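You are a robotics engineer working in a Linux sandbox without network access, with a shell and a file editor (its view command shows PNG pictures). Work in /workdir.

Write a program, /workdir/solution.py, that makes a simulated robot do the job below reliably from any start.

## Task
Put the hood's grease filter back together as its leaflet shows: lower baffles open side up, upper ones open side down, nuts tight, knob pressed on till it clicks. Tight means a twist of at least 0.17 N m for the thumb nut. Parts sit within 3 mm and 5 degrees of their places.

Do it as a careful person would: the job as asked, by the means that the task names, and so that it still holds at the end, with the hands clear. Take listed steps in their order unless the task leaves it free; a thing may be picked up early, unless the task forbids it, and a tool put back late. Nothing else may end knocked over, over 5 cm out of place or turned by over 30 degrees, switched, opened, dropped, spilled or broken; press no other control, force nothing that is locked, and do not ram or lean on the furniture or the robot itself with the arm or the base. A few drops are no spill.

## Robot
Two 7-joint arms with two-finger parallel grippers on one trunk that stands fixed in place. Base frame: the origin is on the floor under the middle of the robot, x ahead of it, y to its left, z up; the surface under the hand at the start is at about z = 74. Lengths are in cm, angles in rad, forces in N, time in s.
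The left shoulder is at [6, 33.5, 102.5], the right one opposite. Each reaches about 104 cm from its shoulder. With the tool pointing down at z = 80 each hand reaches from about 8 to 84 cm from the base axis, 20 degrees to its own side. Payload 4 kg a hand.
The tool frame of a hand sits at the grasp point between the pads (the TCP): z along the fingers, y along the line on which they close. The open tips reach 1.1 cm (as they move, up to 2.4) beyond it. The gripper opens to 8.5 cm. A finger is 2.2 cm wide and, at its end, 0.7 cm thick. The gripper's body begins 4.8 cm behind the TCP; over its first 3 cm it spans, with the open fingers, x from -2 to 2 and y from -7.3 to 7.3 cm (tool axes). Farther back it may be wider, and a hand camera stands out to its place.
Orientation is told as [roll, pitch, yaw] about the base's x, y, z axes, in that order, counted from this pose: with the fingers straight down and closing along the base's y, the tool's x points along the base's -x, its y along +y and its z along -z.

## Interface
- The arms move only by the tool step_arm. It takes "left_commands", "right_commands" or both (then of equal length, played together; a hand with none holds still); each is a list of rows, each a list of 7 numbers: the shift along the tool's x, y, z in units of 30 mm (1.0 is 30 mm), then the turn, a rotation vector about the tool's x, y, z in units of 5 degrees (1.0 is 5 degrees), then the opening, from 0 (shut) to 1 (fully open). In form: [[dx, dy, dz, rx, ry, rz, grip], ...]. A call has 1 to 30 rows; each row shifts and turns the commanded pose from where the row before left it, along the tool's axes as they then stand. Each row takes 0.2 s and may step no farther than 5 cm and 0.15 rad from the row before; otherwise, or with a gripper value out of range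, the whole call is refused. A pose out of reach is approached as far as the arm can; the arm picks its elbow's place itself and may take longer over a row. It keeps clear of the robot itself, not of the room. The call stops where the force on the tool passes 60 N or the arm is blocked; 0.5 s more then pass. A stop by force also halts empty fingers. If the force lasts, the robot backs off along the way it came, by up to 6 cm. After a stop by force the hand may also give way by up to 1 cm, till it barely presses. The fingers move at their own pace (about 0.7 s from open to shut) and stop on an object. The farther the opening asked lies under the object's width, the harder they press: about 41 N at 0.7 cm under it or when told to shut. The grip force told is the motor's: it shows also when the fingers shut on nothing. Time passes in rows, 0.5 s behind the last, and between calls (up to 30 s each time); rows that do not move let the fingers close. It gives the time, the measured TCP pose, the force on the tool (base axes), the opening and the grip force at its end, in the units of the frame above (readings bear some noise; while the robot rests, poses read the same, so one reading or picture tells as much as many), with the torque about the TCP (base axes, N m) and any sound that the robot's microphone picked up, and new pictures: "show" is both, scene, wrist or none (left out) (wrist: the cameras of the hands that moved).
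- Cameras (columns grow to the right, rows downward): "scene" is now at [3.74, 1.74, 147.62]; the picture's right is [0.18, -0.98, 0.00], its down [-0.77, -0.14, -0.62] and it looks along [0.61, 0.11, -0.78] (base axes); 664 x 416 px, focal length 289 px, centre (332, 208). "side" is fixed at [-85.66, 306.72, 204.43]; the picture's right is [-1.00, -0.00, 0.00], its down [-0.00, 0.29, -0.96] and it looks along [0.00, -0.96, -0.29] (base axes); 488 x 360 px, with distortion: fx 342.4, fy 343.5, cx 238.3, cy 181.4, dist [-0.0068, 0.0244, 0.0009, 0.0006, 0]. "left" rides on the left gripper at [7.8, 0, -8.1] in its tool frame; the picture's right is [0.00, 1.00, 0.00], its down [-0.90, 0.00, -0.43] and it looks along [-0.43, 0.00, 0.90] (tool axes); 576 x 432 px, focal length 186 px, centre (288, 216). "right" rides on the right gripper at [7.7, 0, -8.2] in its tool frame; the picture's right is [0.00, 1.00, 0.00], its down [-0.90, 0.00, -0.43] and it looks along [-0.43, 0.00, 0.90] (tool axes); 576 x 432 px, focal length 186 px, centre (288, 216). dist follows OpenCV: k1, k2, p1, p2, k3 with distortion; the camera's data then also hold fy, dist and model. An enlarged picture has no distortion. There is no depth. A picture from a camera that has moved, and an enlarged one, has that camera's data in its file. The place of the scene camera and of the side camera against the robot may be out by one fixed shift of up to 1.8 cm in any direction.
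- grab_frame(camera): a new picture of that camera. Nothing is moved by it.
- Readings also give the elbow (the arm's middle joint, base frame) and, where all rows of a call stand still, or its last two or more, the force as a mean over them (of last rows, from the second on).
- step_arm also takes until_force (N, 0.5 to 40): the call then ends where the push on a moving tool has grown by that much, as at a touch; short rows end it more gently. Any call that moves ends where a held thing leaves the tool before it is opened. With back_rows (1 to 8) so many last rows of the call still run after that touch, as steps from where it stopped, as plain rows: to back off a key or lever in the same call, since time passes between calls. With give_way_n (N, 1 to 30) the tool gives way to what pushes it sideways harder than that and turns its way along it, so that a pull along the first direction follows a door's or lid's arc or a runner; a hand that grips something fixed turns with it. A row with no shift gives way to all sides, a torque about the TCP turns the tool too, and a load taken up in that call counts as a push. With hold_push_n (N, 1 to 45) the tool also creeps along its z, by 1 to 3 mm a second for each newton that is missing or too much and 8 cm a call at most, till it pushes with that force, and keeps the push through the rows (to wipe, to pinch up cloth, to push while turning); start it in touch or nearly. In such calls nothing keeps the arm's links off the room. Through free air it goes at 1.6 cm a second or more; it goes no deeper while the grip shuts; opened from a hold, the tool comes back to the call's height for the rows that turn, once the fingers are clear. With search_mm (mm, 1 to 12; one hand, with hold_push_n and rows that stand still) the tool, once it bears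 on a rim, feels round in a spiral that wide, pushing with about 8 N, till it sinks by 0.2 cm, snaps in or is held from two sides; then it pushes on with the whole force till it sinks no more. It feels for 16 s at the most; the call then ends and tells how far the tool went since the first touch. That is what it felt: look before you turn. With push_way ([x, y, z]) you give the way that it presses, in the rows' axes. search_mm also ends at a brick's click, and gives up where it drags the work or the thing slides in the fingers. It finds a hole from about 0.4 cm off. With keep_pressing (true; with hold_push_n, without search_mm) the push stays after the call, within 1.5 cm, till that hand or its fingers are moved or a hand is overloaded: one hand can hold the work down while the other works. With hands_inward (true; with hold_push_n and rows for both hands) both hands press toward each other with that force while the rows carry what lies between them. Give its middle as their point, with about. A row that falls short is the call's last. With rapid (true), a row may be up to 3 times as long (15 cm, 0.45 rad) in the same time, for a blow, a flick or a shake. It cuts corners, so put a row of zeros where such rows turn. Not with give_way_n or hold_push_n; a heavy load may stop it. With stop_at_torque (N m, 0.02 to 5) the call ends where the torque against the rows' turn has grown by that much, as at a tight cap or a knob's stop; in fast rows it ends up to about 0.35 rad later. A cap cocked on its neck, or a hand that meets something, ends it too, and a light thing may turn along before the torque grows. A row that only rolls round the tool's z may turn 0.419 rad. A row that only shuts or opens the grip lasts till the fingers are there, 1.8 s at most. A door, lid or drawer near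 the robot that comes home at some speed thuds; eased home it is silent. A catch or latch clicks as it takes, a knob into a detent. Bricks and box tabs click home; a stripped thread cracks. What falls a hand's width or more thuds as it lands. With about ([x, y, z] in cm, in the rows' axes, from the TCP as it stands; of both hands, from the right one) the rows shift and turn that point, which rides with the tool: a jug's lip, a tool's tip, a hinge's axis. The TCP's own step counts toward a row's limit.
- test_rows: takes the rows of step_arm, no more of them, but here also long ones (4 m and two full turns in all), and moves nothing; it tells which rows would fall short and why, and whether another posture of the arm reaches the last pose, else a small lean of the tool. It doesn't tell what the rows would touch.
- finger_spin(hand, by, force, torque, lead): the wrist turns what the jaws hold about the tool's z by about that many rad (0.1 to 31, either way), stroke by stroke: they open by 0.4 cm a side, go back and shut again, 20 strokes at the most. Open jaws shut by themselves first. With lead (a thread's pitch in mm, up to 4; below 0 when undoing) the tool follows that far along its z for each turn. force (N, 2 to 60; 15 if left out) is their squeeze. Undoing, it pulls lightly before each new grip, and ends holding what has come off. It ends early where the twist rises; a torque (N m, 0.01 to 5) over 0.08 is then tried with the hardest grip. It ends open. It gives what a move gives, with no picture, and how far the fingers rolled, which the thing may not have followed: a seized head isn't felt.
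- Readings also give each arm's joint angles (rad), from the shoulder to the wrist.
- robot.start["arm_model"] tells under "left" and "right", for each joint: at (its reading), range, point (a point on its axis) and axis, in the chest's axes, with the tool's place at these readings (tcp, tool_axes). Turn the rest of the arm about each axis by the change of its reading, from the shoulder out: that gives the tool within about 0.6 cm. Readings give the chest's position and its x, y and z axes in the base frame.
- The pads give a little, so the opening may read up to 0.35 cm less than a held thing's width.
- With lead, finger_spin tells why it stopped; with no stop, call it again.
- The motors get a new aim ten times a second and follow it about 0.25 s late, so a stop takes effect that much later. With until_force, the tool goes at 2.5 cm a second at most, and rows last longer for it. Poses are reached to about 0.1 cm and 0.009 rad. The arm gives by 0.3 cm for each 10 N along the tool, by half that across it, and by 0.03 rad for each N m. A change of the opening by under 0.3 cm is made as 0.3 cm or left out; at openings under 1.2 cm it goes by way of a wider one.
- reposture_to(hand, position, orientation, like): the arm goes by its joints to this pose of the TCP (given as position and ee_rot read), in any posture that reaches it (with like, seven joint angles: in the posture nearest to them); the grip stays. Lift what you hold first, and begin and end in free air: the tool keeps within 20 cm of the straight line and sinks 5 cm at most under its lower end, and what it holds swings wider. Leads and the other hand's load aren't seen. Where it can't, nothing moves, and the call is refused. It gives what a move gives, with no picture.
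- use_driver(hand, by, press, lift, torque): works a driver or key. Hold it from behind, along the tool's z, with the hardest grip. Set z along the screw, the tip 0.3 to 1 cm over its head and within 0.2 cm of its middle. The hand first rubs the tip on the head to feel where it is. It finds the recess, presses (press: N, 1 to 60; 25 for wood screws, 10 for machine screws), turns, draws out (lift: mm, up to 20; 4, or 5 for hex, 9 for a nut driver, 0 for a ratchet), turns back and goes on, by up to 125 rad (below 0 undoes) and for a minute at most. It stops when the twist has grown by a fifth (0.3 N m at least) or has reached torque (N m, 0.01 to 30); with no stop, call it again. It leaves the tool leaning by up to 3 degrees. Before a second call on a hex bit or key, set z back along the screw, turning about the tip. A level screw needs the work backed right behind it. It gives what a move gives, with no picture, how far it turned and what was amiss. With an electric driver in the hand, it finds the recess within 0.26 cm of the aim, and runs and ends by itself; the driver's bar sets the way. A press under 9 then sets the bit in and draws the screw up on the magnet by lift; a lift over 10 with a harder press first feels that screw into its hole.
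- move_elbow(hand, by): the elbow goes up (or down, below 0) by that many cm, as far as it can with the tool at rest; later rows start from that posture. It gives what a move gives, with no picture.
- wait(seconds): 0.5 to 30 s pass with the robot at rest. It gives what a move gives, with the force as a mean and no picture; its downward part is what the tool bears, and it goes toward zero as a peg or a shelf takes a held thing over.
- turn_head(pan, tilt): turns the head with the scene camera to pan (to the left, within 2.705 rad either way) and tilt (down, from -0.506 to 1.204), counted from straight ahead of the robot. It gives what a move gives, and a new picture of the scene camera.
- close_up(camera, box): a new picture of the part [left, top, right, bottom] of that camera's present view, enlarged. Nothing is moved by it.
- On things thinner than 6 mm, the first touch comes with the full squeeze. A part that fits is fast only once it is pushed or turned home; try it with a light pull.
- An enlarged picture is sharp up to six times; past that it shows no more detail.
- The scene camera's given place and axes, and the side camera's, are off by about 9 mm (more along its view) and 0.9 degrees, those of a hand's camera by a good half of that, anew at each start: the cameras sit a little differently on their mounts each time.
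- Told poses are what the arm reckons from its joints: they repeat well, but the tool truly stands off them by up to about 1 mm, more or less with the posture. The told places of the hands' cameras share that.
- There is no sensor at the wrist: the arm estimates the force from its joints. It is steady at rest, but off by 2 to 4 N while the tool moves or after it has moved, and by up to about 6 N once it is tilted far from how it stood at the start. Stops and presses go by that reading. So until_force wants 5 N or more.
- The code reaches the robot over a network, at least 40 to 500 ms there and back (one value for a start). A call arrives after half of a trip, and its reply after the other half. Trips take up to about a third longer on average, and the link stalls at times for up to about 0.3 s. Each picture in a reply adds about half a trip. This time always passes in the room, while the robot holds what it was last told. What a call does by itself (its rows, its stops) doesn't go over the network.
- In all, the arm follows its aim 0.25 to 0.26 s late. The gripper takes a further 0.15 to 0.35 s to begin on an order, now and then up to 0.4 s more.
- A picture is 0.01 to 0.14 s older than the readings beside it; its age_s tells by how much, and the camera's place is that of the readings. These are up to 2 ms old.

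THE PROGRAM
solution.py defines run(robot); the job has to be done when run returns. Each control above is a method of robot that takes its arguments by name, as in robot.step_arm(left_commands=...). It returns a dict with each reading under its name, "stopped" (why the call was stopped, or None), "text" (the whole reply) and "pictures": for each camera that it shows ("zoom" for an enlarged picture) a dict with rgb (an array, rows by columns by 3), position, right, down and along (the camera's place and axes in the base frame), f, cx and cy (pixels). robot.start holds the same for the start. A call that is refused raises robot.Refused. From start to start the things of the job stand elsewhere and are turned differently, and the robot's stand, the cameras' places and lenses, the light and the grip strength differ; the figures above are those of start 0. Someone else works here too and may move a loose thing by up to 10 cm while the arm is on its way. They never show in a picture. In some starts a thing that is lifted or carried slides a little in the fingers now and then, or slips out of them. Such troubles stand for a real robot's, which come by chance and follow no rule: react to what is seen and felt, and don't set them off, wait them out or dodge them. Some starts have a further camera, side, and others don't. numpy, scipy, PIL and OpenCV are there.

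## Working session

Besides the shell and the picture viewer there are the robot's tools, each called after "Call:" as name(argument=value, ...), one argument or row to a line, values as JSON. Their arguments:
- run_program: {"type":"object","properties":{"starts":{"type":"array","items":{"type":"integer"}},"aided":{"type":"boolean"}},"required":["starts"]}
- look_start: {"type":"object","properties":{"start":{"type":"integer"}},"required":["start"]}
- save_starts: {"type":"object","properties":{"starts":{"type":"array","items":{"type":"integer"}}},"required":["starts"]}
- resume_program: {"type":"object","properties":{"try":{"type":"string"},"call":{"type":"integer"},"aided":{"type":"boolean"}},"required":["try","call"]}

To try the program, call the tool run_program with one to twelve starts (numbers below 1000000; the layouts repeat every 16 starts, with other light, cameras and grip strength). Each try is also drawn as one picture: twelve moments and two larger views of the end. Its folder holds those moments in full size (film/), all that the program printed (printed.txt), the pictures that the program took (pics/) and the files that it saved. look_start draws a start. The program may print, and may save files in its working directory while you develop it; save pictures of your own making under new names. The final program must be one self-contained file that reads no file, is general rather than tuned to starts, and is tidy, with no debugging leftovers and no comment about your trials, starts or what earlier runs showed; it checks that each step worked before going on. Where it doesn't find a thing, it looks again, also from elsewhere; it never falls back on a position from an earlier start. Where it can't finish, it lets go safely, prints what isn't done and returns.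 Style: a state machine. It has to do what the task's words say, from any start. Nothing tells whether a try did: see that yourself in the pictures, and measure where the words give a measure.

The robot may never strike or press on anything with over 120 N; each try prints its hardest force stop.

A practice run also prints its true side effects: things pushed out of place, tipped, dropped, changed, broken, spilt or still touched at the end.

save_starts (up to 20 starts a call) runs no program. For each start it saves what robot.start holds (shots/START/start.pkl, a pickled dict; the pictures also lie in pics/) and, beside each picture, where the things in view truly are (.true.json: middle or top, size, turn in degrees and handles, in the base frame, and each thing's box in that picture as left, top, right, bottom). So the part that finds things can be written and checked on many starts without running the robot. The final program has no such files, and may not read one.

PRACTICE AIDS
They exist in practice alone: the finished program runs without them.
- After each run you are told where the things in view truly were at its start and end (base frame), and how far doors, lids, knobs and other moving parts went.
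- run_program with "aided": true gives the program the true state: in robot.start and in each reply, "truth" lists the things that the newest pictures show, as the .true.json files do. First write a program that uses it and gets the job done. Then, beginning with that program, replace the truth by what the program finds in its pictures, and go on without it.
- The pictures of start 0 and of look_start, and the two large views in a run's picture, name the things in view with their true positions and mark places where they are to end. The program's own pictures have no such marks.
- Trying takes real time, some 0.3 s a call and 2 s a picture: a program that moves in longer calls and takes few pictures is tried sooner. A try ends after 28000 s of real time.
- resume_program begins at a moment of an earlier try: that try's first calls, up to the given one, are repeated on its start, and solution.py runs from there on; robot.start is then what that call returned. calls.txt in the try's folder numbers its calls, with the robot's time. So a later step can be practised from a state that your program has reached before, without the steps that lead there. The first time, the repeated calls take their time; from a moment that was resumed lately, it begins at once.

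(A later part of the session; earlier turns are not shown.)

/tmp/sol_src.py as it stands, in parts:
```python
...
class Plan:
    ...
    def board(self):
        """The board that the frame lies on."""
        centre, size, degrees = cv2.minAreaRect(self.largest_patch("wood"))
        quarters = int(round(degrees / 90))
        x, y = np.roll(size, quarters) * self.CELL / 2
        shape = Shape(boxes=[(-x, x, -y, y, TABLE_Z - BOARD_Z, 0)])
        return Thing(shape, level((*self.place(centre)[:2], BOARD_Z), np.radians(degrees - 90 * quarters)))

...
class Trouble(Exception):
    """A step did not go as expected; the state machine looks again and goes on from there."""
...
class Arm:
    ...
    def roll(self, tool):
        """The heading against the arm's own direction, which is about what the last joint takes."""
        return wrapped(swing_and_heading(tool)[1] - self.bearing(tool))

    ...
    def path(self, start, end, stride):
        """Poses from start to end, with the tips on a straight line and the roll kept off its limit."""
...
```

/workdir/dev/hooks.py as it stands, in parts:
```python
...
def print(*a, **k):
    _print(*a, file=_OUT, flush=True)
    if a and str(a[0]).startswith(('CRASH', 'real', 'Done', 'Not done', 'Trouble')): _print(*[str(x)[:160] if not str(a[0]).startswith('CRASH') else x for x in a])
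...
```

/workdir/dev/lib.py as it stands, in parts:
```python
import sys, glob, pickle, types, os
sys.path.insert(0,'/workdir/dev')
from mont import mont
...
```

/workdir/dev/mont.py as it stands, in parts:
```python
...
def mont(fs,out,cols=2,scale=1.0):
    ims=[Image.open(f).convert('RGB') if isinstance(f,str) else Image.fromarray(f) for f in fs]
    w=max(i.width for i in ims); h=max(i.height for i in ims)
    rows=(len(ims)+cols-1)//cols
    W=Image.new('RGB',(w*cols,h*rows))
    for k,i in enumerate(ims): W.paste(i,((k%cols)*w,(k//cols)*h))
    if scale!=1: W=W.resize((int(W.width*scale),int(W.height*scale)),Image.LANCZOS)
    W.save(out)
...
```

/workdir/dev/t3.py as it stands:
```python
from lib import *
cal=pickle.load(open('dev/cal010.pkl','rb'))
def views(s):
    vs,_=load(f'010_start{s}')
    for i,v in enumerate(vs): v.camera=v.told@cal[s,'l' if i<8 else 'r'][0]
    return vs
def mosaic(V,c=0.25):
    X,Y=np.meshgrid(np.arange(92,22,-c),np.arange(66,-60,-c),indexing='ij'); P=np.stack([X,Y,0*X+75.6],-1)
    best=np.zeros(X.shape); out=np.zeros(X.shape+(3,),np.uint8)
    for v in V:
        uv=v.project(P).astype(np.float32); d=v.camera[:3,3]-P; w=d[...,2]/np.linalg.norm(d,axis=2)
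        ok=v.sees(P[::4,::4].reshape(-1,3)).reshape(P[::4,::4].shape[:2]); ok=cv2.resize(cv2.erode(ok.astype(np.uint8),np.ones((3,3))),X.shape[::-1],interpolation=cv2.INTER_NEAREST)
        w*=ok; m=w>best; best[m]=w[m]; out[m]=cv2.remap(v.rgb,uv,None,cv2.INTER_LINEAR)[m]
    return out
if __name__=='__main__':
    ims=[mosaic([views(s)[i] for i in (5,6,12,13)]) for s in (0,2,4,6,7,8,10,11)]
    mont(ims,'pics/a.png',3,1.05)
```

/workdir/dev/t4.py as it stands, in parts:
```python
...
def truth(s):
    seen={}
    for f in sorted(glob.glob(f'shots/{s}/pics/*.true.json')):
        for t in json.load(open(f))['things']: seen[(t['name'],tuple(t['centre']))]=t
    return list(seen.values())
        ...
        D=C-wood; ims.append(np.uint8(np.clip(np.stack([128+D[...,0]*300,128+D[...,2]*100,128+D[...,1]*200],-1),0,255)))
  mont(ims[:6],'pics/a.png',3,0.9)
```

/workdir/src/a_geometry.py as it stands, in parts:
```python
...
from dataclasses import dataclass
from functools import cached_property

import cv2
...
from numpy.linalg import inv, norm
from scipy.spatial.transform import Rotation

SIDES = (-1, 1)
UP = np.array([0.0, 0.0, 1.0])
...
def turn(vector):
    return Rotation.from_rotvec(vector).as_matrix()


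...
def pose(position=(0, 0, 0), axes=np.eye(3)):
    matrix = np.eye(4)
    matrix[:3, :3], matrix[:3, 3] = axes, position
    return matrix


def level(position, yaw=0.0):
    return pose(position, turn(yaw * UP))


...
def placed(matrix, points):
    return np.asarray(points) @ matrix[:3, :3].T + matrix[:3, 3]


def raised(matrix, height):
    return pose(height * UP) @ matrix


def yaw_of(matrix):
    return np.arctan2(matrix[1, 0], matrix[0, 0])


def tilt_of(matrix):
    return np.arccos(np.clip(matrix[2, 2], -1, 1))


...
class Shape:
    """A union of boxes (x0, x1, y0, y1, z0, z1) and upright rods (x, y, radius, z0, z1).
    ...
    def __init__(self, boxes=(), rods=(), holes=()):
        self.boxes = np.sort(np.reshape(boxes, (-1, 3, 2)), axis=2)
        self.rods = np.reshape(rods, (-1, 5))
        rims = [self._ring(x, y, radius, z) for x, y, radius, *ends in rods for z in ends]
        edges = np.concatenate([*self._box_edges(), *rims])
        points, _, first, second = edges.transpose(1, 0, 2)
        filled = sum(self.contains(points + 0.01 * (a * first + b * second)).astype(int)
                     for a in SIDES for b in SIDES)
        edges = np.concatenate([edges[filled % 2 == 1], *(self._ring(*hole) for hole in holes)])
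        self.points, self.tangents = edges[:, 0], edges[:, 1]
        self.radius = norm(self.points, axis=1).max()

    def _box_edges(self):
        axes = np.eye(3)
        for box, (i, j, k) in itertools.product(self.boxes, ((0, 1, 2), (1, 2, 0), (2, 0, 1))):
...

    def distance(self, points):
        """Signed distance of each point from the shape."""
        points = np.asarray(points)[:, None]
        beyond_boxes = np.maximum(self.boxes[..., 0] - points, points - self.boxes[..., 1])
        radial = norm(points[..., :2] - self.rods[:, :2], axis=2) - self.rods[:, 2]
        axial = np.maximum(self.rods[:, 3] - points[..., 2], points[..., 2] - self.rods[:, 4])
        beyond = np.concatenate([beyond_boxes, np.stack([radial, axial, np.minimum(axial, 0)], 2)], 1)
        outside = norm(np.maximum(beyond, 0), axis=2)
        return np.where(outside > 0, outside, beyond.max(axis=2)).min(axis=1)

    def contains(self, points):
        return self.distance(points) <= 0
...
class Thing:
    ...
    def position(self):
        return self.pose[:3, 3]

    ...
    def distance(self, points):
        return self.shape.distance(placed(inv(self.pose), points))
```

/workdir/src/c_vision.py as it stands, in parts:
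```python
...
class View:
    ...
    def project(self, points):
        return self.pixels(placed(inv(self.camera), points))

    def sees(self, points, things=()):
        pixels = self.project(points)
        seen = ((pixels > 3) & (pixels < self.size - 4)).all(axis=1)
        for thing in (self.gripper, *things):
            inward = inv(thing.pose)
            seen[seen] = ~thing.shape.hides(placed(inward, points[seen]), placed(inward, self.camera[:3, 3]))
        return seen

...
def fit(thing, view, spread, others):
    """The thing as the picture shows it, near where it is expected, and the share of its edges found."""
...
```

```bash
cd /workdir && python3 - <<'E'
import re
p='src/a_geometry.py'; s=open(p).read()
s=s.replace("from functools import cached_property\n","from functools import cached_property, lru_cache\n")
s=s.replace("from scipy.spatial.transform import Rotation\n","from scipy.spatial import ConvexHull\nfrom scipy.spatial.transform import Rotation\n")
s=s.replace("""    def distance(self, points):
        return self.shape.distance(placed(inv(self.pose), points))
""","""    def distance(self, points):
        return self.shape.distance(placed(inv(self.pose), points))

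    def gap(self, other):
        return min(self.distance(other.points()).min(), other.distance(self.points()).min())

    def stray(self, place):
        \"\"\"How far the thing's ends are from where they would be in that place.\"\"\"
        ends = self.shape.points * ([0, 0, 1] if self.shape.round else 1)
        return norm(placed(self.pose, ends) - placed(place, ends), axis=1).max()
""")
s=s.replace("""        self.radius = norm(self.points, axis=1).max()
""","""        self.radius = norm(self.points, axis=1).max()
        self.half_length, self.half_width, self.height = self.points.max(axis=0)
        self.round = not len(self.boxes)
""")
open(p,'w').write(s)
E
cat > src/b_parts.py <<'E'
# ------------------------------------------------------------------ the filter's parts

# Every part has its origin under its middle as it lies in the filter, and its length along x.
# The frame's x runs along the baffles, away from the robot.
TABLE_Z, BOARD_Z = 74.0, 75.2
RIM_Z, LEDGE_Z, POST_Z, STUD_Z = 2.2, 0.4, 1.9, 4.0
PIN_X, PITCH, WALL_X = 7.2, 4.2, 9.925
STUD_X, STUD_Y = 8.81, 11.6
LOWER_ROWS = PITCH * np.array([-2, 2, -1, 0, 1])
UPPER_ROWS = PITCH * np.array([1.5, 0.5, -0.5, -1.5])

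FRAME = Shape(
    boxes=[(-10.08, 10.08, 10.48 * s, 12.75 * s, 0, RIM_Z) for s in SIDES]
    + [(9.77 * s, 10.08 * s, -10.48, 10.48, 0, RIM_Z) for s in SIDES]
    + [(6.2 * s, 9.77 * s, -10.48, 10.48, 0, LEDGE_Z) for s in SIDES]
    + [(6.4 * s, 8.0 * s, y - 0.5, y + 0.5, LEDGE_Z, POST_Z) for s in SIDES for y in UPPER_ROWS],
    rods=[(PIN_X * s, y, 0.25, LEDGE_Z, 1.15) for s in SIDES for y in LOWER_ROWS]
    + [(PIN_X * s, y, 0.25, POST_Z, 2.6) for s in SIDES for y in UPPER_ROWS]
    + [(STUD_X * s, STUD_Y * t, 0.285, RIM_Z, STUD_Z - 0.13) for s in SIDES for t in SIDES])
KNOB_PIN = Shape(rods=[(0, 0, 0.4, 0, 0.8), (0, 0, 0.24, 0.8, 1.05)])
FLANGES = [(-9.5, 9.5, 1.335 * s, 1.5 * s, 0, 1.17) for s in SIDES]
LOWER = Shape(boxes=FLANGES + [(-9.5, 9.5, -1.335, 1.335, 0, 0.15)],
              holes=[(PIN_X * s, 0, 0.31, 0.15) for s in SIDES])
UPPER = Shape(boxes=FLANGES + [(-9.5, 9.5, -1.335, 1.335, 1.02, 1.17)],
              holes=[(PIN_X * s, 0, 0.31, 1.17) for s in SIDES])
BAR = Shape(boxes=[(-12.8, 12.8, -0.89, 0.89, 0, 0.87)], holes=[(STUD_Y * s, 0, 0.37, 0.87) for s in SIDES])
NUT = Shape(rods=[(0, 0, 0.705, 0, 0.5), (0, 0, 1.233, 0.5, 1.4)], holes=[(0, 0, 0.32, z) for z in (0, 1.4)])
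KNOB = Shape(rods=[(0, 0, 0.8, 0, 1.5), (0, 0, 1.15, 1.5, 2.41)])
NAMES = {LOWER: "lower baffle", UPPER: "upper baffle", BAR: "clamp bar", NUT: "thumb nut", KNOB: "knob"}


@dataclass(eq=False)
class Seat:
    """A part's place in the frame. The part meets its pins when it is the entry's height over it."""
    shape: Shape
    place: np.ndarray
    entry: float
    filled: bool = False
    done: bool = False


def leaflet_seats(knob_side):
    return [*(Seat(LOWER, level((0, y, LEDGE_Z)), 1.5) for y in LOWER_ROWS),
            *(Seat(UPPER, level((0, y, POST_Z - 1.05)), 0.9) for y in UPPER_ROWS),
            *(Seat(BAR, level((STUD_X * s, 0, RIM_Z), np.pi / 2), 1.8) for s in (1, -1)),
            *(Seat(NUT, level((STUD_X * s, STUD_Y * t, RIM_Z + 0.9)), 0.9) for s in (1, -1) for t in SIDES),
            Seat(KNOB, level((0, STUD_Y * knob_side, RIM_Z)), 1.1)]


def tip_length(opening):
    """How far the fingertips reach beyond the TCP at this opening."""
    return np.sqrt(5.75 ** 2 - (opening / 2 - 0.55) ** 2) - 3.3


@lru_cache(maxsize=None)
def gripper_shape(opening, with_camera=False):
    inner, tip = opening / 2, tip_length(opening)
    boxes = [(-2, 2, -7.3, 7.3, -8, -4.8), (-4, 4, -4.5, 4.5, -20, -7.8)]
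    for s in SIDES:
        boxes += [(-1.1, 1.1, s * inner, s * (inner + 0.7), tip - 3.8, tip),
                  (-0.75, 0.75, s * (inner + 0.7), s * (inner + 0.95), tip - 1.4, tip - 1),
                  (-0.75, 0.75, s * (inner + 0.7), s * (inner + 1.35), tip - 2, tip - 1.4),
                  (-1.1, 1.1, s * (inner + 0.7), s * (inner + 1.9), tip - 4, tip - 2),
                  (-2, 2, s * inner / 2, s * (inner + 3), -4.8, tip - 3.6),
                  (-1.5, 1.5, s * inner, s * (inner + 4.5), -4.8, tip - 5.2)]
    return Shape(boxes + [(4, 11, -4.5, 4.5, -13, -6)] * with_camera)


E
cat > src/d_survey.py <<'E'
# ------------------------------------------------------------------ finding the loose parts

def log_colour(rgb):
    """Red and blue against green, and brightness, as logarithms: a colour cast only shifts them."""
    logs = np.log(np.asarray(rgb, np.float32) + 4)
    return np.stack([logs[..., 0] - logs[..., 1], logs[..., 2] - logs[..., 1], logs.mean(axis=-1)], axis=-1)


def wood_tint(frame, view):
    """The board's colour in this camera, as it shows through the empty frame."""
    points = placed(frame.pose, [(x, y, 0) for x in np.arange(-4, 4, 0.4) for y in np.arange(-8, 8, 0.4)])
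    columns, rows = np.rint(view.project(points[view.sees(points, [frame])])).astype(int).T
    return np.median(log_colour(view.rgb[rows, columns]), axis=0)[:2]


class Bench:
    """The table and the board on it. The leaflets stand right behind the board."""

    def __init__(self, board_outline, table_outline):
        centre, size, degrees = cv2.minAreaRect(np.float32(board_outline))
        quarters = int(round(degrees / 90))
        self.pose = level((*centre, BOARD_Z), np.radians(degrees - 90 * quarters))
        self.half_size = x, y = np.roll(size, quarters) / 2
        self.board = Thing(Shape([(-x, x, -y, y, TABLE_Z - BOARD_Z, 0)]), self.pose)
        self.surroundings = Thing(Shape([(-80, x + 2, -80, 80, TABLE_Z - BOARD_Z - 5, TABLE_Z - BOARD_Z),
                                         (x + 2, x + 12, -80, 80, -5, 40)]), self.pose)
        outline = np.concatenate([table_outline, self.board.points()[:, :2]])
        in_front = (outline - centre) @ self.pose[:2, 0] < x + 2
        self.table_edges = ConvexHull(outline[in_front]).equations

    def beyond_table(self, points):
        return (points[..., :2] @ self.table_edges[:, :2].T + self.table_edges[:, 2]).max(axis=-1)

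    def beyond_board(self, points):
        return (abs(placed(inv(self.pose), points)[..., :2]) - self.half_size).max(axis=-1)

    def outward(self, point):
        """The way across the board's nearest edge."""
        local = placed(inv(self.pose), point)[:2]
        axis = (abs(local) - self.half_size).argmax()
        return np.sign(local[axis]) * self.pose[:3, axis]

    def rests(self, shape, where):
        """The ways in which a part may lie about there: on the board, on the table, or tipped over the edge."""
        flat = level((*where[:2, 3], BOARD_Z), yaw_of(where))
        beyond, overhang = self.beyond_board(flat[:3, 3]), self.beyond_board(placed(flat, shape.points))
        rests = [flat] * (beyond < 1) + [raised(flat, TABLE_Z - BOARD_Z)] * (beyond > -1)
        if overhang.min() < 1.5 and beyond > -1:
            hinge = np.cross(UP, self.outward(flat[:3, 3]))
            for angle in (1.0, 1.5) if shape.round else (0.15, 0.3, 0.45):
                axes = turn(angle * hinge) @ flat[:3, :3]
                middle = flat[:3, 3] - axes[:, 2] * shape.height / 2
                rests.append(pose((*middle[:2], TABLE_Z - (shape.points @ axes[2]).min()), axes))
        return rests

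    def free_spots(self, part, obstacles, room):
        """Level places for the part that are this far from all obstacles, the nearest first."""
        shape, grid = part.shape, np.arange(-30, 30.1, 1.5)
        middles = part.position + [(x, y, 0) for x in grid for y in grid]
        reach = shape.half_length - shape.half_width
        spots = []
        for yaw in {yaw_of(part.pose), np.pi / 2} if reach > 1 else {0}:
            spine = middles[:, None] + np.outer(np.linspace(-reach, reach, int(reach) + 1), turn(yaw * UP)[:, 0])
            beyond = self.beyond_board(spine)
            on_board = beyond.max(axis=1) < -shape.half_width - 1
            free = on_board | (beyond.min(axis=1) > shape.half_width + 2.5)
            free &= self.beyond_table(spine).max(axis=1) < -shape.half_width - 2
            spine[..., 2] = np.where(on_board, BOARD_Z, TABLE_Z)[:, None]
            for thing in obstacles:
                gaps = thing.distance(spine[free].reshape(-1, 3) + UP).reshape(-1, spine.shape[1])
                free[free] = gaps.min(axis=1) > shape.half_width + room
            spots += [level(middle, yaw) for middle in spine[free].mean(axis=1)]
        return sorted(spots, key=lambda spot: norm(spot[:2, 3] - part.position[:2]))


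class Plan:
    """The table from above, put together from views and sorted by material."""

    CELL, CORNER, CELLS = 0.25, np.array([20.0, -68.0]), (544, 288)
    TINTS = {"wood": (0, 0), "table": (-0.24, 0.06), "steel": (-0.11, 0.19), "brass": (0.1, -0.6)}

    def __init__(self, tinted_views):
        rows, columns = np.indices(self.CELLS)
        self.ground = self.place(np.stack([columns, rows], axis=-1))
        colour, steepest = np.zeros((*self.CELLS, 3), np.float32), np.zeros(self.CELLS)
        for view, tint in tinted_views:
            coarse = self.ground[::4, ::4]
            seen = cv2.erode(np.uint8(view.sees(coarse.reshape(-1, 3))).reshape(coarse.shape[:2]), None)
            sight = view.camera[:3, 3] - self.ground
            steep = sight[..., 2] / norm(sight, axis=2) * np.kron(seen, np.ones((4, 4)))
            flat = cv2.remap(view.rgb, np.float32(view.project(self.ground)), None, cv2.INTER_LINEAR)
            here = log_colour(cv2.GaussianBlur(flat, (0, 0), 0.7)) - [*tint, 0]
            here[..., 2] -= np.median(here[steep > 0.7][:, 2])
            colour[steep > steepest] = here[steep > steepest]
            steepest = np.maximum(steep, steepest)
        nearest = norm(colour[..., None, :2] - np.array(list(self.TINTS.values())), axis=3).argmin(axis=2)
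        self.masks = {name: (nearest == k) & (steepest > 0.5) for k, name in enumerate(self.TINTS)}
        self.masks["black"] = (colour[..., 2] < -0.7) & (colour[..., 1] > 0.05) & (steepest > 0.5)
        self.masks["steel"] &= ~self.masks["black"]

    def place(self, cells):
        flat = self.CORNER + self.CELL * np.asarray(cells)
        return np.concatenate([flat, np.full_like(flat[..., :1], BOARD_Z + 0.5)], axis=-1)

    def patch(self, material, joined_over):
        """Points of the material's largest patch, with gaps of that width bridged."""
        mask = cv2.morphologyEx(np.uint8(self.masks[material]), cv2.MORPH_OPEN, np.ones((5, 5)))
        bridge = np.ones((int(joined_over / self.CELL),) * 2)
        _, labels, stats, _ = cv2.connectedComponentsWithStats(cv2.dilate(mask, bridge))
        if len(stats) < 2:
            raise Trouble(f"the {material} was not found")
        return self.ground[(labels == 1 + stats[1:, cv2.CC_STAT_AREA].argmax()) & (mask > 0)][:, :2]

    def keep(self, cells):
        self.masks = {name: mask & cells for name, mask in self.masks.items()}

    def around(self, where, length, width):
        """The cells outside of a rectangle."""
        local = abs(placed(inv(where), self.ground))
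        return (local[..., 0] > length / 2) | (local[..., 1] > width / 2)

    def find(self, mask, shape, least):
        """Scores and poses of the mask's patches that have this shape's size, best first."""
        length, width = 2 * shape.half_length - 0.2, 2 * shape.half_width - 0.1
        reach = np.arange(-length / 2 - 1.5, length / 2 + 1.6, self.CELL)
        x, y = np.meshgrid(reach - reach.mean(), reach - reach.mean())
        yaws = [0.0] if shape.round else np.radians(np.arange(-88, 92, 4))
        kernels = []
        for yaw in yaws:
            beyond = np.maximum(abs(x * np.cos(yaw) + y * np.sin(yaw)) - length / 2,
                                abs(y * np.cos(yaw) - x * np.sin(yaw)) - width / 2)
            inside, border = beyond <= 0, (beyond > 0.3) & (beyond < 1.0)
            kernels.append(inside / inside.sum() - 0.6 * border / border.sum())
        mask, found = np.float32(mask), []
        while True:
            scores = np.stack([cv2.filter2D(mask, -1, k, borderType=cv2.BORDER_CONSTANT) for k in kernels])
            k, row, column = np.unravel_index(scores.argmax(), scores.shape)
            if scores[k, row, column] < least:
                return found
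            found.append((scores[k, row, column], level(self.place((column, row)), yaws[k])))
            mask *= self.around(found[-1][1], length + 1.5, width + 1.2)


def best_fit(candidates, view, others, enough=0.9):
    """Of the candidates (a thing and its spread each), the one that suits the picture best, and how well."""
    best, best_share = None, -1
    for thing, spread in candidates:
        seen, share = fit(thing, view, spread, others)
        if share > best_share + 0.03:
            best, best_share = seen, share
        if share > enough:
            break
    return best, best_share


def guesses(part, bench):
    """What a part that was seen roughly may be and how it may lie, each with its spread."""
    for rest in bench.rests(part.shape, part.pose):
        tipped = tilt_of(rest) > 0.1
        if part.shape.round:
            yield Thing(part.shape, rest), (0.7, 0.7, 0.5, 0.2, 0.2, 0) if tipped else (0.8, 0.8, 0.05, 0, 0, 0)
            continue
        for shape in (BAR,) if part.shape is BAR else (LOWER, UPPER):
            yield Thing(shape, rest), (0.7, 0.5, 0.15, 0.06, 0.02, 0.04) if tipped else (0.7, 0.5, 0.05, 0, 0, 0.04)


def loose_parts(tinted_views, bench, assembly):
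    """The parts that lie about the frame, roughly placed."""
    frame = assembly[0]
    plan = Plan(tinted_views)
    open_ground = (bench.beyond_table(plan.ground) < -0.7) & plan.around(frame.pose, 22.5, 28)
    plan.keep(open_ground)
    parts = []
    for material, shape, least in (("steel", LOWER, 0.4), ("black", BAR, 0.5)):
        for _, where in plan.find(plan.masks[material], shape, least):
            view = min((view for view, _ in tinted_views), key=lambda view: norm(view.camera[:3, 3] - where[:3, 3]))
            parts.append(best_fit(guesses(Thing(shape, where), bench), view, [frame], enough=1)[0])
            open_ground &= plan.around(parts[-1].pose, 2 * shape.half_length + 2.5, 2 * shape.half_width + 2.5)
    spots = []
    for single in (Plan([entry]) for entry in tinted_views):
        single.keep(open_ground)
        spots += [(*found, NUT) for found in single.find(single.masks["brass"], NUT, 0.3)]
        spots += [(*found, KNOB) for found in single.find(single.masks["black"] | single.masks["steel"], KNOB, 0.4)]
    for _, where, shape in sorted(spots, key=lambda spot: -spot[0]):
        if all(norm(where[:2, 3] - part.position[:2]) > 2.4 for part in parts):
            parts.append(Thing(shape, bench.rests(shape, where)[0]))
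    return parts


E
cat > /tmp/t8.py <<'E'
import sys; sys.path.insert(0,'/workdir/dev')
from t4 import *
import time
ims=[]
for s in (0,2,4,6,7,8,10,11):
    V=views(s); F=S.Thing(S.FRAME,cal[s,'l'][1]); t=time.time()
    tl,tr=S.wood_tint(F,V[1]),S.wood_tint(F,V[8])
    tv=[(V[5],tl),(V[6],tl),(V[12],tr),(V[13],tr)]
    P=S.Plan(tv); B=S.Bench(P.patch('wood',.75),P.patch('table',4))
    parts=S.loose_parts(tv,B,[F])
    print(s,'board',six(S.inv(F.pose)@B.pose)[[0,1,5]],B.half_size*2,round(time.time()-t,1))
    tr_=truth(s)
    for p in parts:
        c=S.placed(p.pose,[0,0,p.shape.height/2]); tt=min(tr_,key=lambda t:np.linalg.norm(np.array(t['centre'])-c))
        print('   ',S.NAMES[p.shape][:9],np.round(c,1),'t%.0f'%np.degrees(S.tilt_of(p.pose)),'|',tt['name'][:7],tt['tilt'],'%.1f'%np.linalg.norm(np.array(tt['centre'])-c),end='\n' if p.shape.round or S.tilt_of(p.pose)>.01 or np.linalg.norm(np.array(tt['centre'])-c)>.3 or (tt['tilt']>90)!=(p.shape is S.UPPER) else '\r')
E
cd dev && sed -n 1,14p t4.py; python3 /tmp/t8.py | sed 's/.*\r//'
```

```text
from t3 import *
import json
def truth(s):
    seen={}
    for f in sorted(glob.glob(f'shots/{s}/pics/*.true.json')):
        for t in json.load(open(f))['things']: seen[(t['name'],tuple(t['centre']))]=t
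    return list(seen.values())
if __name__=='__main__':
  ims=[]
  for s in (0,4,7,8,10,11):
    V=views(s)
    for i in (5,13):
        v=V[i]; im=cv2.GaussianBlur(v.rgb.astype(np.float32),(0,0),0.7)+4; L=np.log(im); C=np.stack([L[...,0]-L[...,1],L[...,2]-L[...,1],L.mean(2)],-1)
        def at(P):Traceback (most recent call last):
  File "/tmp/t8.py", line 2, in <module>
    from t4 import *
  File "/workdir/dev/t4.py", line 1, in <module>
    from t3 import *
  File "/workdir/dev/t3.py", line 2, in <module>
    cal=pickle.load(open('dev/cal010.pkl','rb'))
                    ~~~~^^^^^^^^^^^^^^^^^^^^^^^
FileNotFoundError: [Errno 2] No such file or directory: 'dev/cal010.pkl'
```

```bash
cd /workdir && python3 /tmp/t8.py | sed 's/.*\r//'
```

```text
Traceback (most recent call last):
  File "/tmp/t8.py", line 10, in <module>
    parts=S.loose_parts(tv,B,[F])
  File "/tmp/sol_src.py", line 578, in loose_parts
    parts.append(best_fit(guesses(Thing(shape, where), bench), view, [frame], enough=1)[0])
                 ~~~~~~~~^^^^^^^^^^^^^^^^^^^^^^^^^^^^^^^^^^^^^^^^^^^^^^^^^^^^^^^^^^^^^^
  File "/tmp/sol_src.py", line 548, in best_fit
    for thing, spread in candidates:
                         ^^^^^^^^^^
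  File "/tmp/sol_src.py", line 559, in guesses
    for rest in bench.rests(part.shape, part.pose):
                ~~~~~~~~~~~^^^^^^^^^^^^^^^^^^^^^^^
  File "/tmp/sol_src.py", line 448, in rests
    rests = [flat] * (beyond < 1) + [raised(flat, TABLE_Z - BOARD_Z)] * (beyond > -1)
            ~~~~~~~^~~~~~~~~~~~~~
TypeError: can't multiply sequence by non-int of type 'numpy.bool'
```

```bash
cd /workdir && sed -i 's/rests = \[flat\] \* (beyond < 1) + \[raised(flat, TABLE_Z - BOARD_Z)\] \* (beyond > -1)/rests = [flat] * int(beyond < 1) + [raised(flat, TABLE_Z - BOARD_Z)] * int(beyond > -1)/' src/d_survey.py && python3 /tmp/t8.py | sed 's/.*\r//'
```

```text
0 board [-5.62   0.373  0.001] [34.75 88.25] 12.7
    lower baf [60.8 46.8 75. ] t12 | baffle 17 0.5
    upper baf [69.8 24.6 75.8] t0 | baffle 0 0.2
    thumb nut [51.  16.2 75.9] t0 | thumb n 0 0.8
    thumb nut [44.5  0.8 74.7] t0 | thumb n 0 0.3
    thumb nut [45.  -4.  74.7] t0 | thumb n 0 0.5
    knob [40.5 33.8 75.2] t0 | thumb n 0 21.0
    knob [43.  14.5 75.2] t0 | thumb n 0 7.9
    thumb nut [ 46.5 -10.   74.7] t0 | thumb n 57 0.6
    knob [40.2 29.5 75.2] t0 | thumb n 0 17.5
    knob [55.  31.5 76.4] t0 | baffle 0 15.1
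    knob [32.  36.5 75.2] t0 | thumb n 0 28.2
    knob [38.2 35.8 75.2] t0 | thumb n 0 23.8
    knob [35.  34.  75.2] t0 | thumb n 0 24.3
    knob [80.  16.2 76.4] t0 | baffle 0 10.4
    knob [76.8 15.2 76.4] t0 | baffle 0 7.7
    knob [73.5 15.2 76.4] t0 | baffle 0 5.2
    knob [70.2 15.2 76.4] t0 | baffle 0 3.8
2 board [-5.528  0.037 -0.004] [35.   88.25] 13.3
    thumb nut [50.8 14.2 75.9] t0 | thumb n 0 0.8
    knob [43.2  8.5 75.2] t0 | thumb n 0 7.1
    thumb nut [41.5 14.8 74.7] t0 | thumb n 0 0.7
    thumb nut [45.5  2.  74.7] t0 | thumb n 0 0.9
    thumb nut [ 46.8 -11.5  75.9] t0 | thumb n 65 1.1
4 board [-5.694  0.075  0.002] [35.   87.75] 13.8
    upper baf [69.7 29.7 75.8] t0 | baffle 0 0.3
    thumb nut [51.  21.2 75.9] t0 | thumb n 0 0.8
    thumb nut [48.  -5.5 75.9] t0 | thumb n 0 0.5
    knob [34.8 40.5 75.2] t0 | thumb n 0 22.5
    knob [41.  11.8 75.2] t0 | thumb n 0 6.4
    thumb nut [44.2  6.  74.7] t0 | thumb n 0 0.3
    knob [37.8 36.  75.2] t0 | thumb n 0 17.1
    knob [32.  36.8 75.2] t0 | thumb n 0 20.8
    knob [31.5 42.2 75.2] t0 | thumb n 0 25.6
    knob [47.  35.5 76.4] t0 | thumb n 0 15.2
    knob [38.8 32.8 75.2] t0 | thumb n 0 13.8
    knob [41.8 32.5 75.2] t0 | thumb n 0 12.4
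    knob [31.8 39.5 75.2] t0 | thumb n 0 23.2
    knob [28.8 38.2 75.2] t0 | thumb n 0 24.1
    knob [38.  38.8 75.2] t0 | thumb n 0 19.6
    knob [47.  32.8 76.4] t0 | thumb n 0 12.5
    knob [35.  37.5 75.2] t0 | thumb n 0 19.7
    knob [41.  29.5 75.2] t0 | thumb n 0 9.9
    knob [28.5 41.2 75.2] t0 | thumb n 0 26.5
    knob [25.5 40.2 75.2] t0 | thumb n 0 27.8
    knob [43.8 35.5 75.2] t0 | thumb n 0 15.1
    knob [40.8 35.5 75.2] t0 | thumb n 0 15.6
    thumb nut [45.  20.5 74.7] t0 | thumb n 0 0.0
    knob [38.  30.  75.2] t0 | thumb n 0 11.8
    knob [52.5 36.  76.4] t0 | clamp b 0 15.0
    knob [51.  33.2 76.4] t0 | thumb n 0 12.8
    knob [55.5 35.8 76.4] t0 | clamp b 0 14.3
    knob [48.  27.5 76.4] t0 | thumb n 0 7.6
    knob [35.8 33.  75.2] t0 | thumb n 0 15.6
    knob [47.5 30.  76.4] t0 | thumb n 0 10.0
6 board [-5.463 -0.063  0.002] [35.082 87.382] 12.0
    thumb nut [ 58.  -33.2  75.9] t0 | thumb n 0 0.0
    knob [41.2 -3.8 75.2] t0 | thumb n 0 4.8
    thumb nut [45.5 -5.8 74.7] t0 | thumb n 0 0.5
    thumb nut [45.  16.5 74.7] t0 | thumb n 0 0.6
    thumb nut [42.   8.5 74.7] t0 | thumb n 0 0.5
    knob [83.   7.5 76.4] t0 | filter  0 13.5
    knob [83.  12.  76.4] t0 | baffle 0 14.6
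    knob [83.  -6.5 76.4] t0 | filter  0 14.7
    knob [83.   4.8 76.4] t0 | filter  0 12.6
    knob [82.8 32.5 76.4] t0 | baffle 0 12.6
7 board [-5.463 -0.137 -0.002] [35.   87.25] 10.3
    thumb nut [ 53.8 -23.8  75.9] t0 | thumb n 0 0.5
    knob [ 47.  -13.   75.2] t0 | thumb n 0 5.3
    thumb nut [47.  -7.  74.7] t0 | thumb n 0 0.7
    thumb nut [46.5 -1.2 74.7] t0 | thumb n 0 0.5
    thumb nut [48.8  5.5 74.7] t0 | thumb n 0 0.4
    knob [87.5  5.8 76.4] t0 | baffle 0 15.0
    knob [87.5  8.8 76.4] t0 | baffle 0 13.6
8 board [-5.797  0.037  0.003] [35.424 88.097] 13.3
    lower baf [76.5 43.7 75.3] t21 | baffle 26 0.3
    thumb nut [47.5 14.2 74.7] t0 | thumb n 0 0.8
    thumb nut [46.5  4.  74.7] t0 | thumb n 0 0.5
    thumb nut [ 50.5 -16.5  75.9] t0 | thumb n 90 1.0
    thumb nut [46.8 -1.8 74.7] t0 | thumb n 0 0.3
    knob [54.8 -0.2 76.4] t0 | thumb n 0 8.5
    knob [83.8 13.2 76.4] t0 | baffle 0 10.7
10 board [-5.646  0.017 -0.007] [35.235 87.752] 11.3
    thumb nut [55.5 14.5 75.9] t0 | thumb n 0 0.6
    knob [48.  -4.  75.2] t0 | thumb n 90 8.7
    thumb nut [55.5  7.5 75.9] t0 | thumb n 0 0.6
    thumb nut [48.5  9.  74.7] t0 | thumb n 0 0.2
    thumb nut [ 51.5 -11.5  75.9] t0 | thumb n 90 1.0
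    knob [84.2 15.2 76.4] t0 | baffle 0 12.7
    knob [65.8 14.8 76.4] t0 | clamp b 0 5.1
    knob [87.5 -3.5 76.4] t0 | filter  0 12.9
    knob [ 88.  -38.   76.4] t0 | baffle 180 13.2
    knob [72.  14.  76.4] t0 | baffle 0 9.6
    knob [68.8 14.  76.4] t0 | clamp b 0 8.2
11 board [-5.58  -0.169 -0.001] [35.   87.75] 11.9
    upper baf [70.  35.9 75.8] t0 | baffle 0 0.1
    thumb nut [ 51.  -15.   75.9] t0 | thumb n 0 0.4
    thumb nut [43.2 16.2 74.7] t0 | thumb n 0 0.7
    knob [42.8  7.  75.2] t0 | thumb n 0 6.7
    thumb nut [44.8  0.2 74.7] t0 | thumb n 0 0.4
    thumb nut [44.5 -4.  74.7] t0 | thumb n 0 0.6
    knob [82.5 -4.  76.4] t0 | filter  0 13.2
```

```bash
cd /workdir && cat > /tmp/t9.py <<'E'
import sys; sys.path.insert(0,'/workdir/dev')
from t4 import *
ims=[]
K={0:(43,14.5),2:(43.2,8.5),4:(41,11.8),6:(41.2,-3.8),7:(47,-13),8:(54.8,-.2),10:(48,-4),11:(42.8,7)}
for s in (0,2,4,6,7,8,10,11):
    V=views(s); F=S.Thing(S.FRAME,cal[s,'l'][1])
    tl,tr=S.wood_tint(F,V[1]),S.wood_tint(F,V[8])
    tv=[(V[5],tl),(V[6],tl),(V[12],tr),(V[13],tr)]
    P=S.Plan(tv); B=S.Bench(P.patch('wood',.75),P.patch('table',4))
    og=(B.beyond_table(P.ground)<-.7)&P.around(F.pose,22.5,28); P.keep(og)
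    for m,sh,l in(('steel',S.LOWER,.4),('black',S.BAR,.5)):
        for _,w in P.find(P.masks[m],sh,l): og&=P.around(w,2*sh.half_length+2.5,2*sh.half_width+2.5)
    out=[]
    for e in tv:
        Q=S.Plan([e]); Q.keep(og)
        out.append(' '.join(f"{'*' if np.linalg.norm(w[:2,3]-K[s])<2.5 else ''}{q:.2f}({w[0,3]:.0f},{w[1,3]:.0f})" for q,w in Q.find(Q.masks['black'],S.KNOB,.15)))
    print(s,' | '.join(out))
    for v in (V[6],V[13]):
        c=np.rint(v.project(np.array([[*K[s],75.5]]))[0]).astype(int); im=cv2.copyMakeBorder(v.rgb,40,40,40,40,0)[c[1]+15:c[1]+65,c[0]+15:c[0]+65]
        ims.append(cv2.resize(im,None,fx=3,fy=3,interpolation=cv2.INTER_CUBIC))
mont(ims,'pics/a.png',8,1)
E
python3 /tmp/t9.py
```

```text
0 0.33(82,13) 0.33(82,10) 0.25(82,-10) 0.25(82,-18) 0.21(82,-20) 0.20(82,-7) | *0.73(43,14) |  | *0.56(43,14)
2 0.29(83,-6) 0.29(82,-10) 0.21(82,-1) 0.18(82,-14) 0.17(82,-4) | *0.85(43,8) |  | *0.75(43,8)
4  | *0.81(41,12) |  | *0.26(41,11)
6 0.54(83,8) 0.53(83,12) 0.48(83,-6) 0.46(83,5) 0.41(83,32) 0.38(83,-2) 0.37(83,-12) 0.37(83,-9) 0.30(83,-4) 0.26(83,-15) 0.16(83,34) | *0.86(41,-4) | 0.21(83,-38) | *0.49(41,-4)
7 0.43(88,6) 0.42(88,9) 0.35(88,-6) 0.33(88,1) 0.26(88,3) 0.24(88,-20) 0.23(88,-16) 0.20(88,18) 0.19(88,-23) 0.17(88,-11) | *0.85(47,-13) *0.20(47,-12) |  | *0.65(47,-13)
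8 *0.62(54,-2) | *0.65(55,-2) |  | *0.37(54,-1)
10 0.44(88,-4) 0.40(88,-7) 0.31(88,-12) 0.28(88,-22) 0.26(88,-15) 0.17(88,-19) | *0.88(48,-4) | 0.42(88,-38) 0.40(88,-35) 0.31(88,-32) | *0.70(48,-4)
11 0.37(82,-4) 0.29(82,8) 0.20(82,-13) 0.20(82,-7) 0.20(82,-2) 0.19(82,-10) | *0.85(43,7) |  | *0.23(42,6)
```

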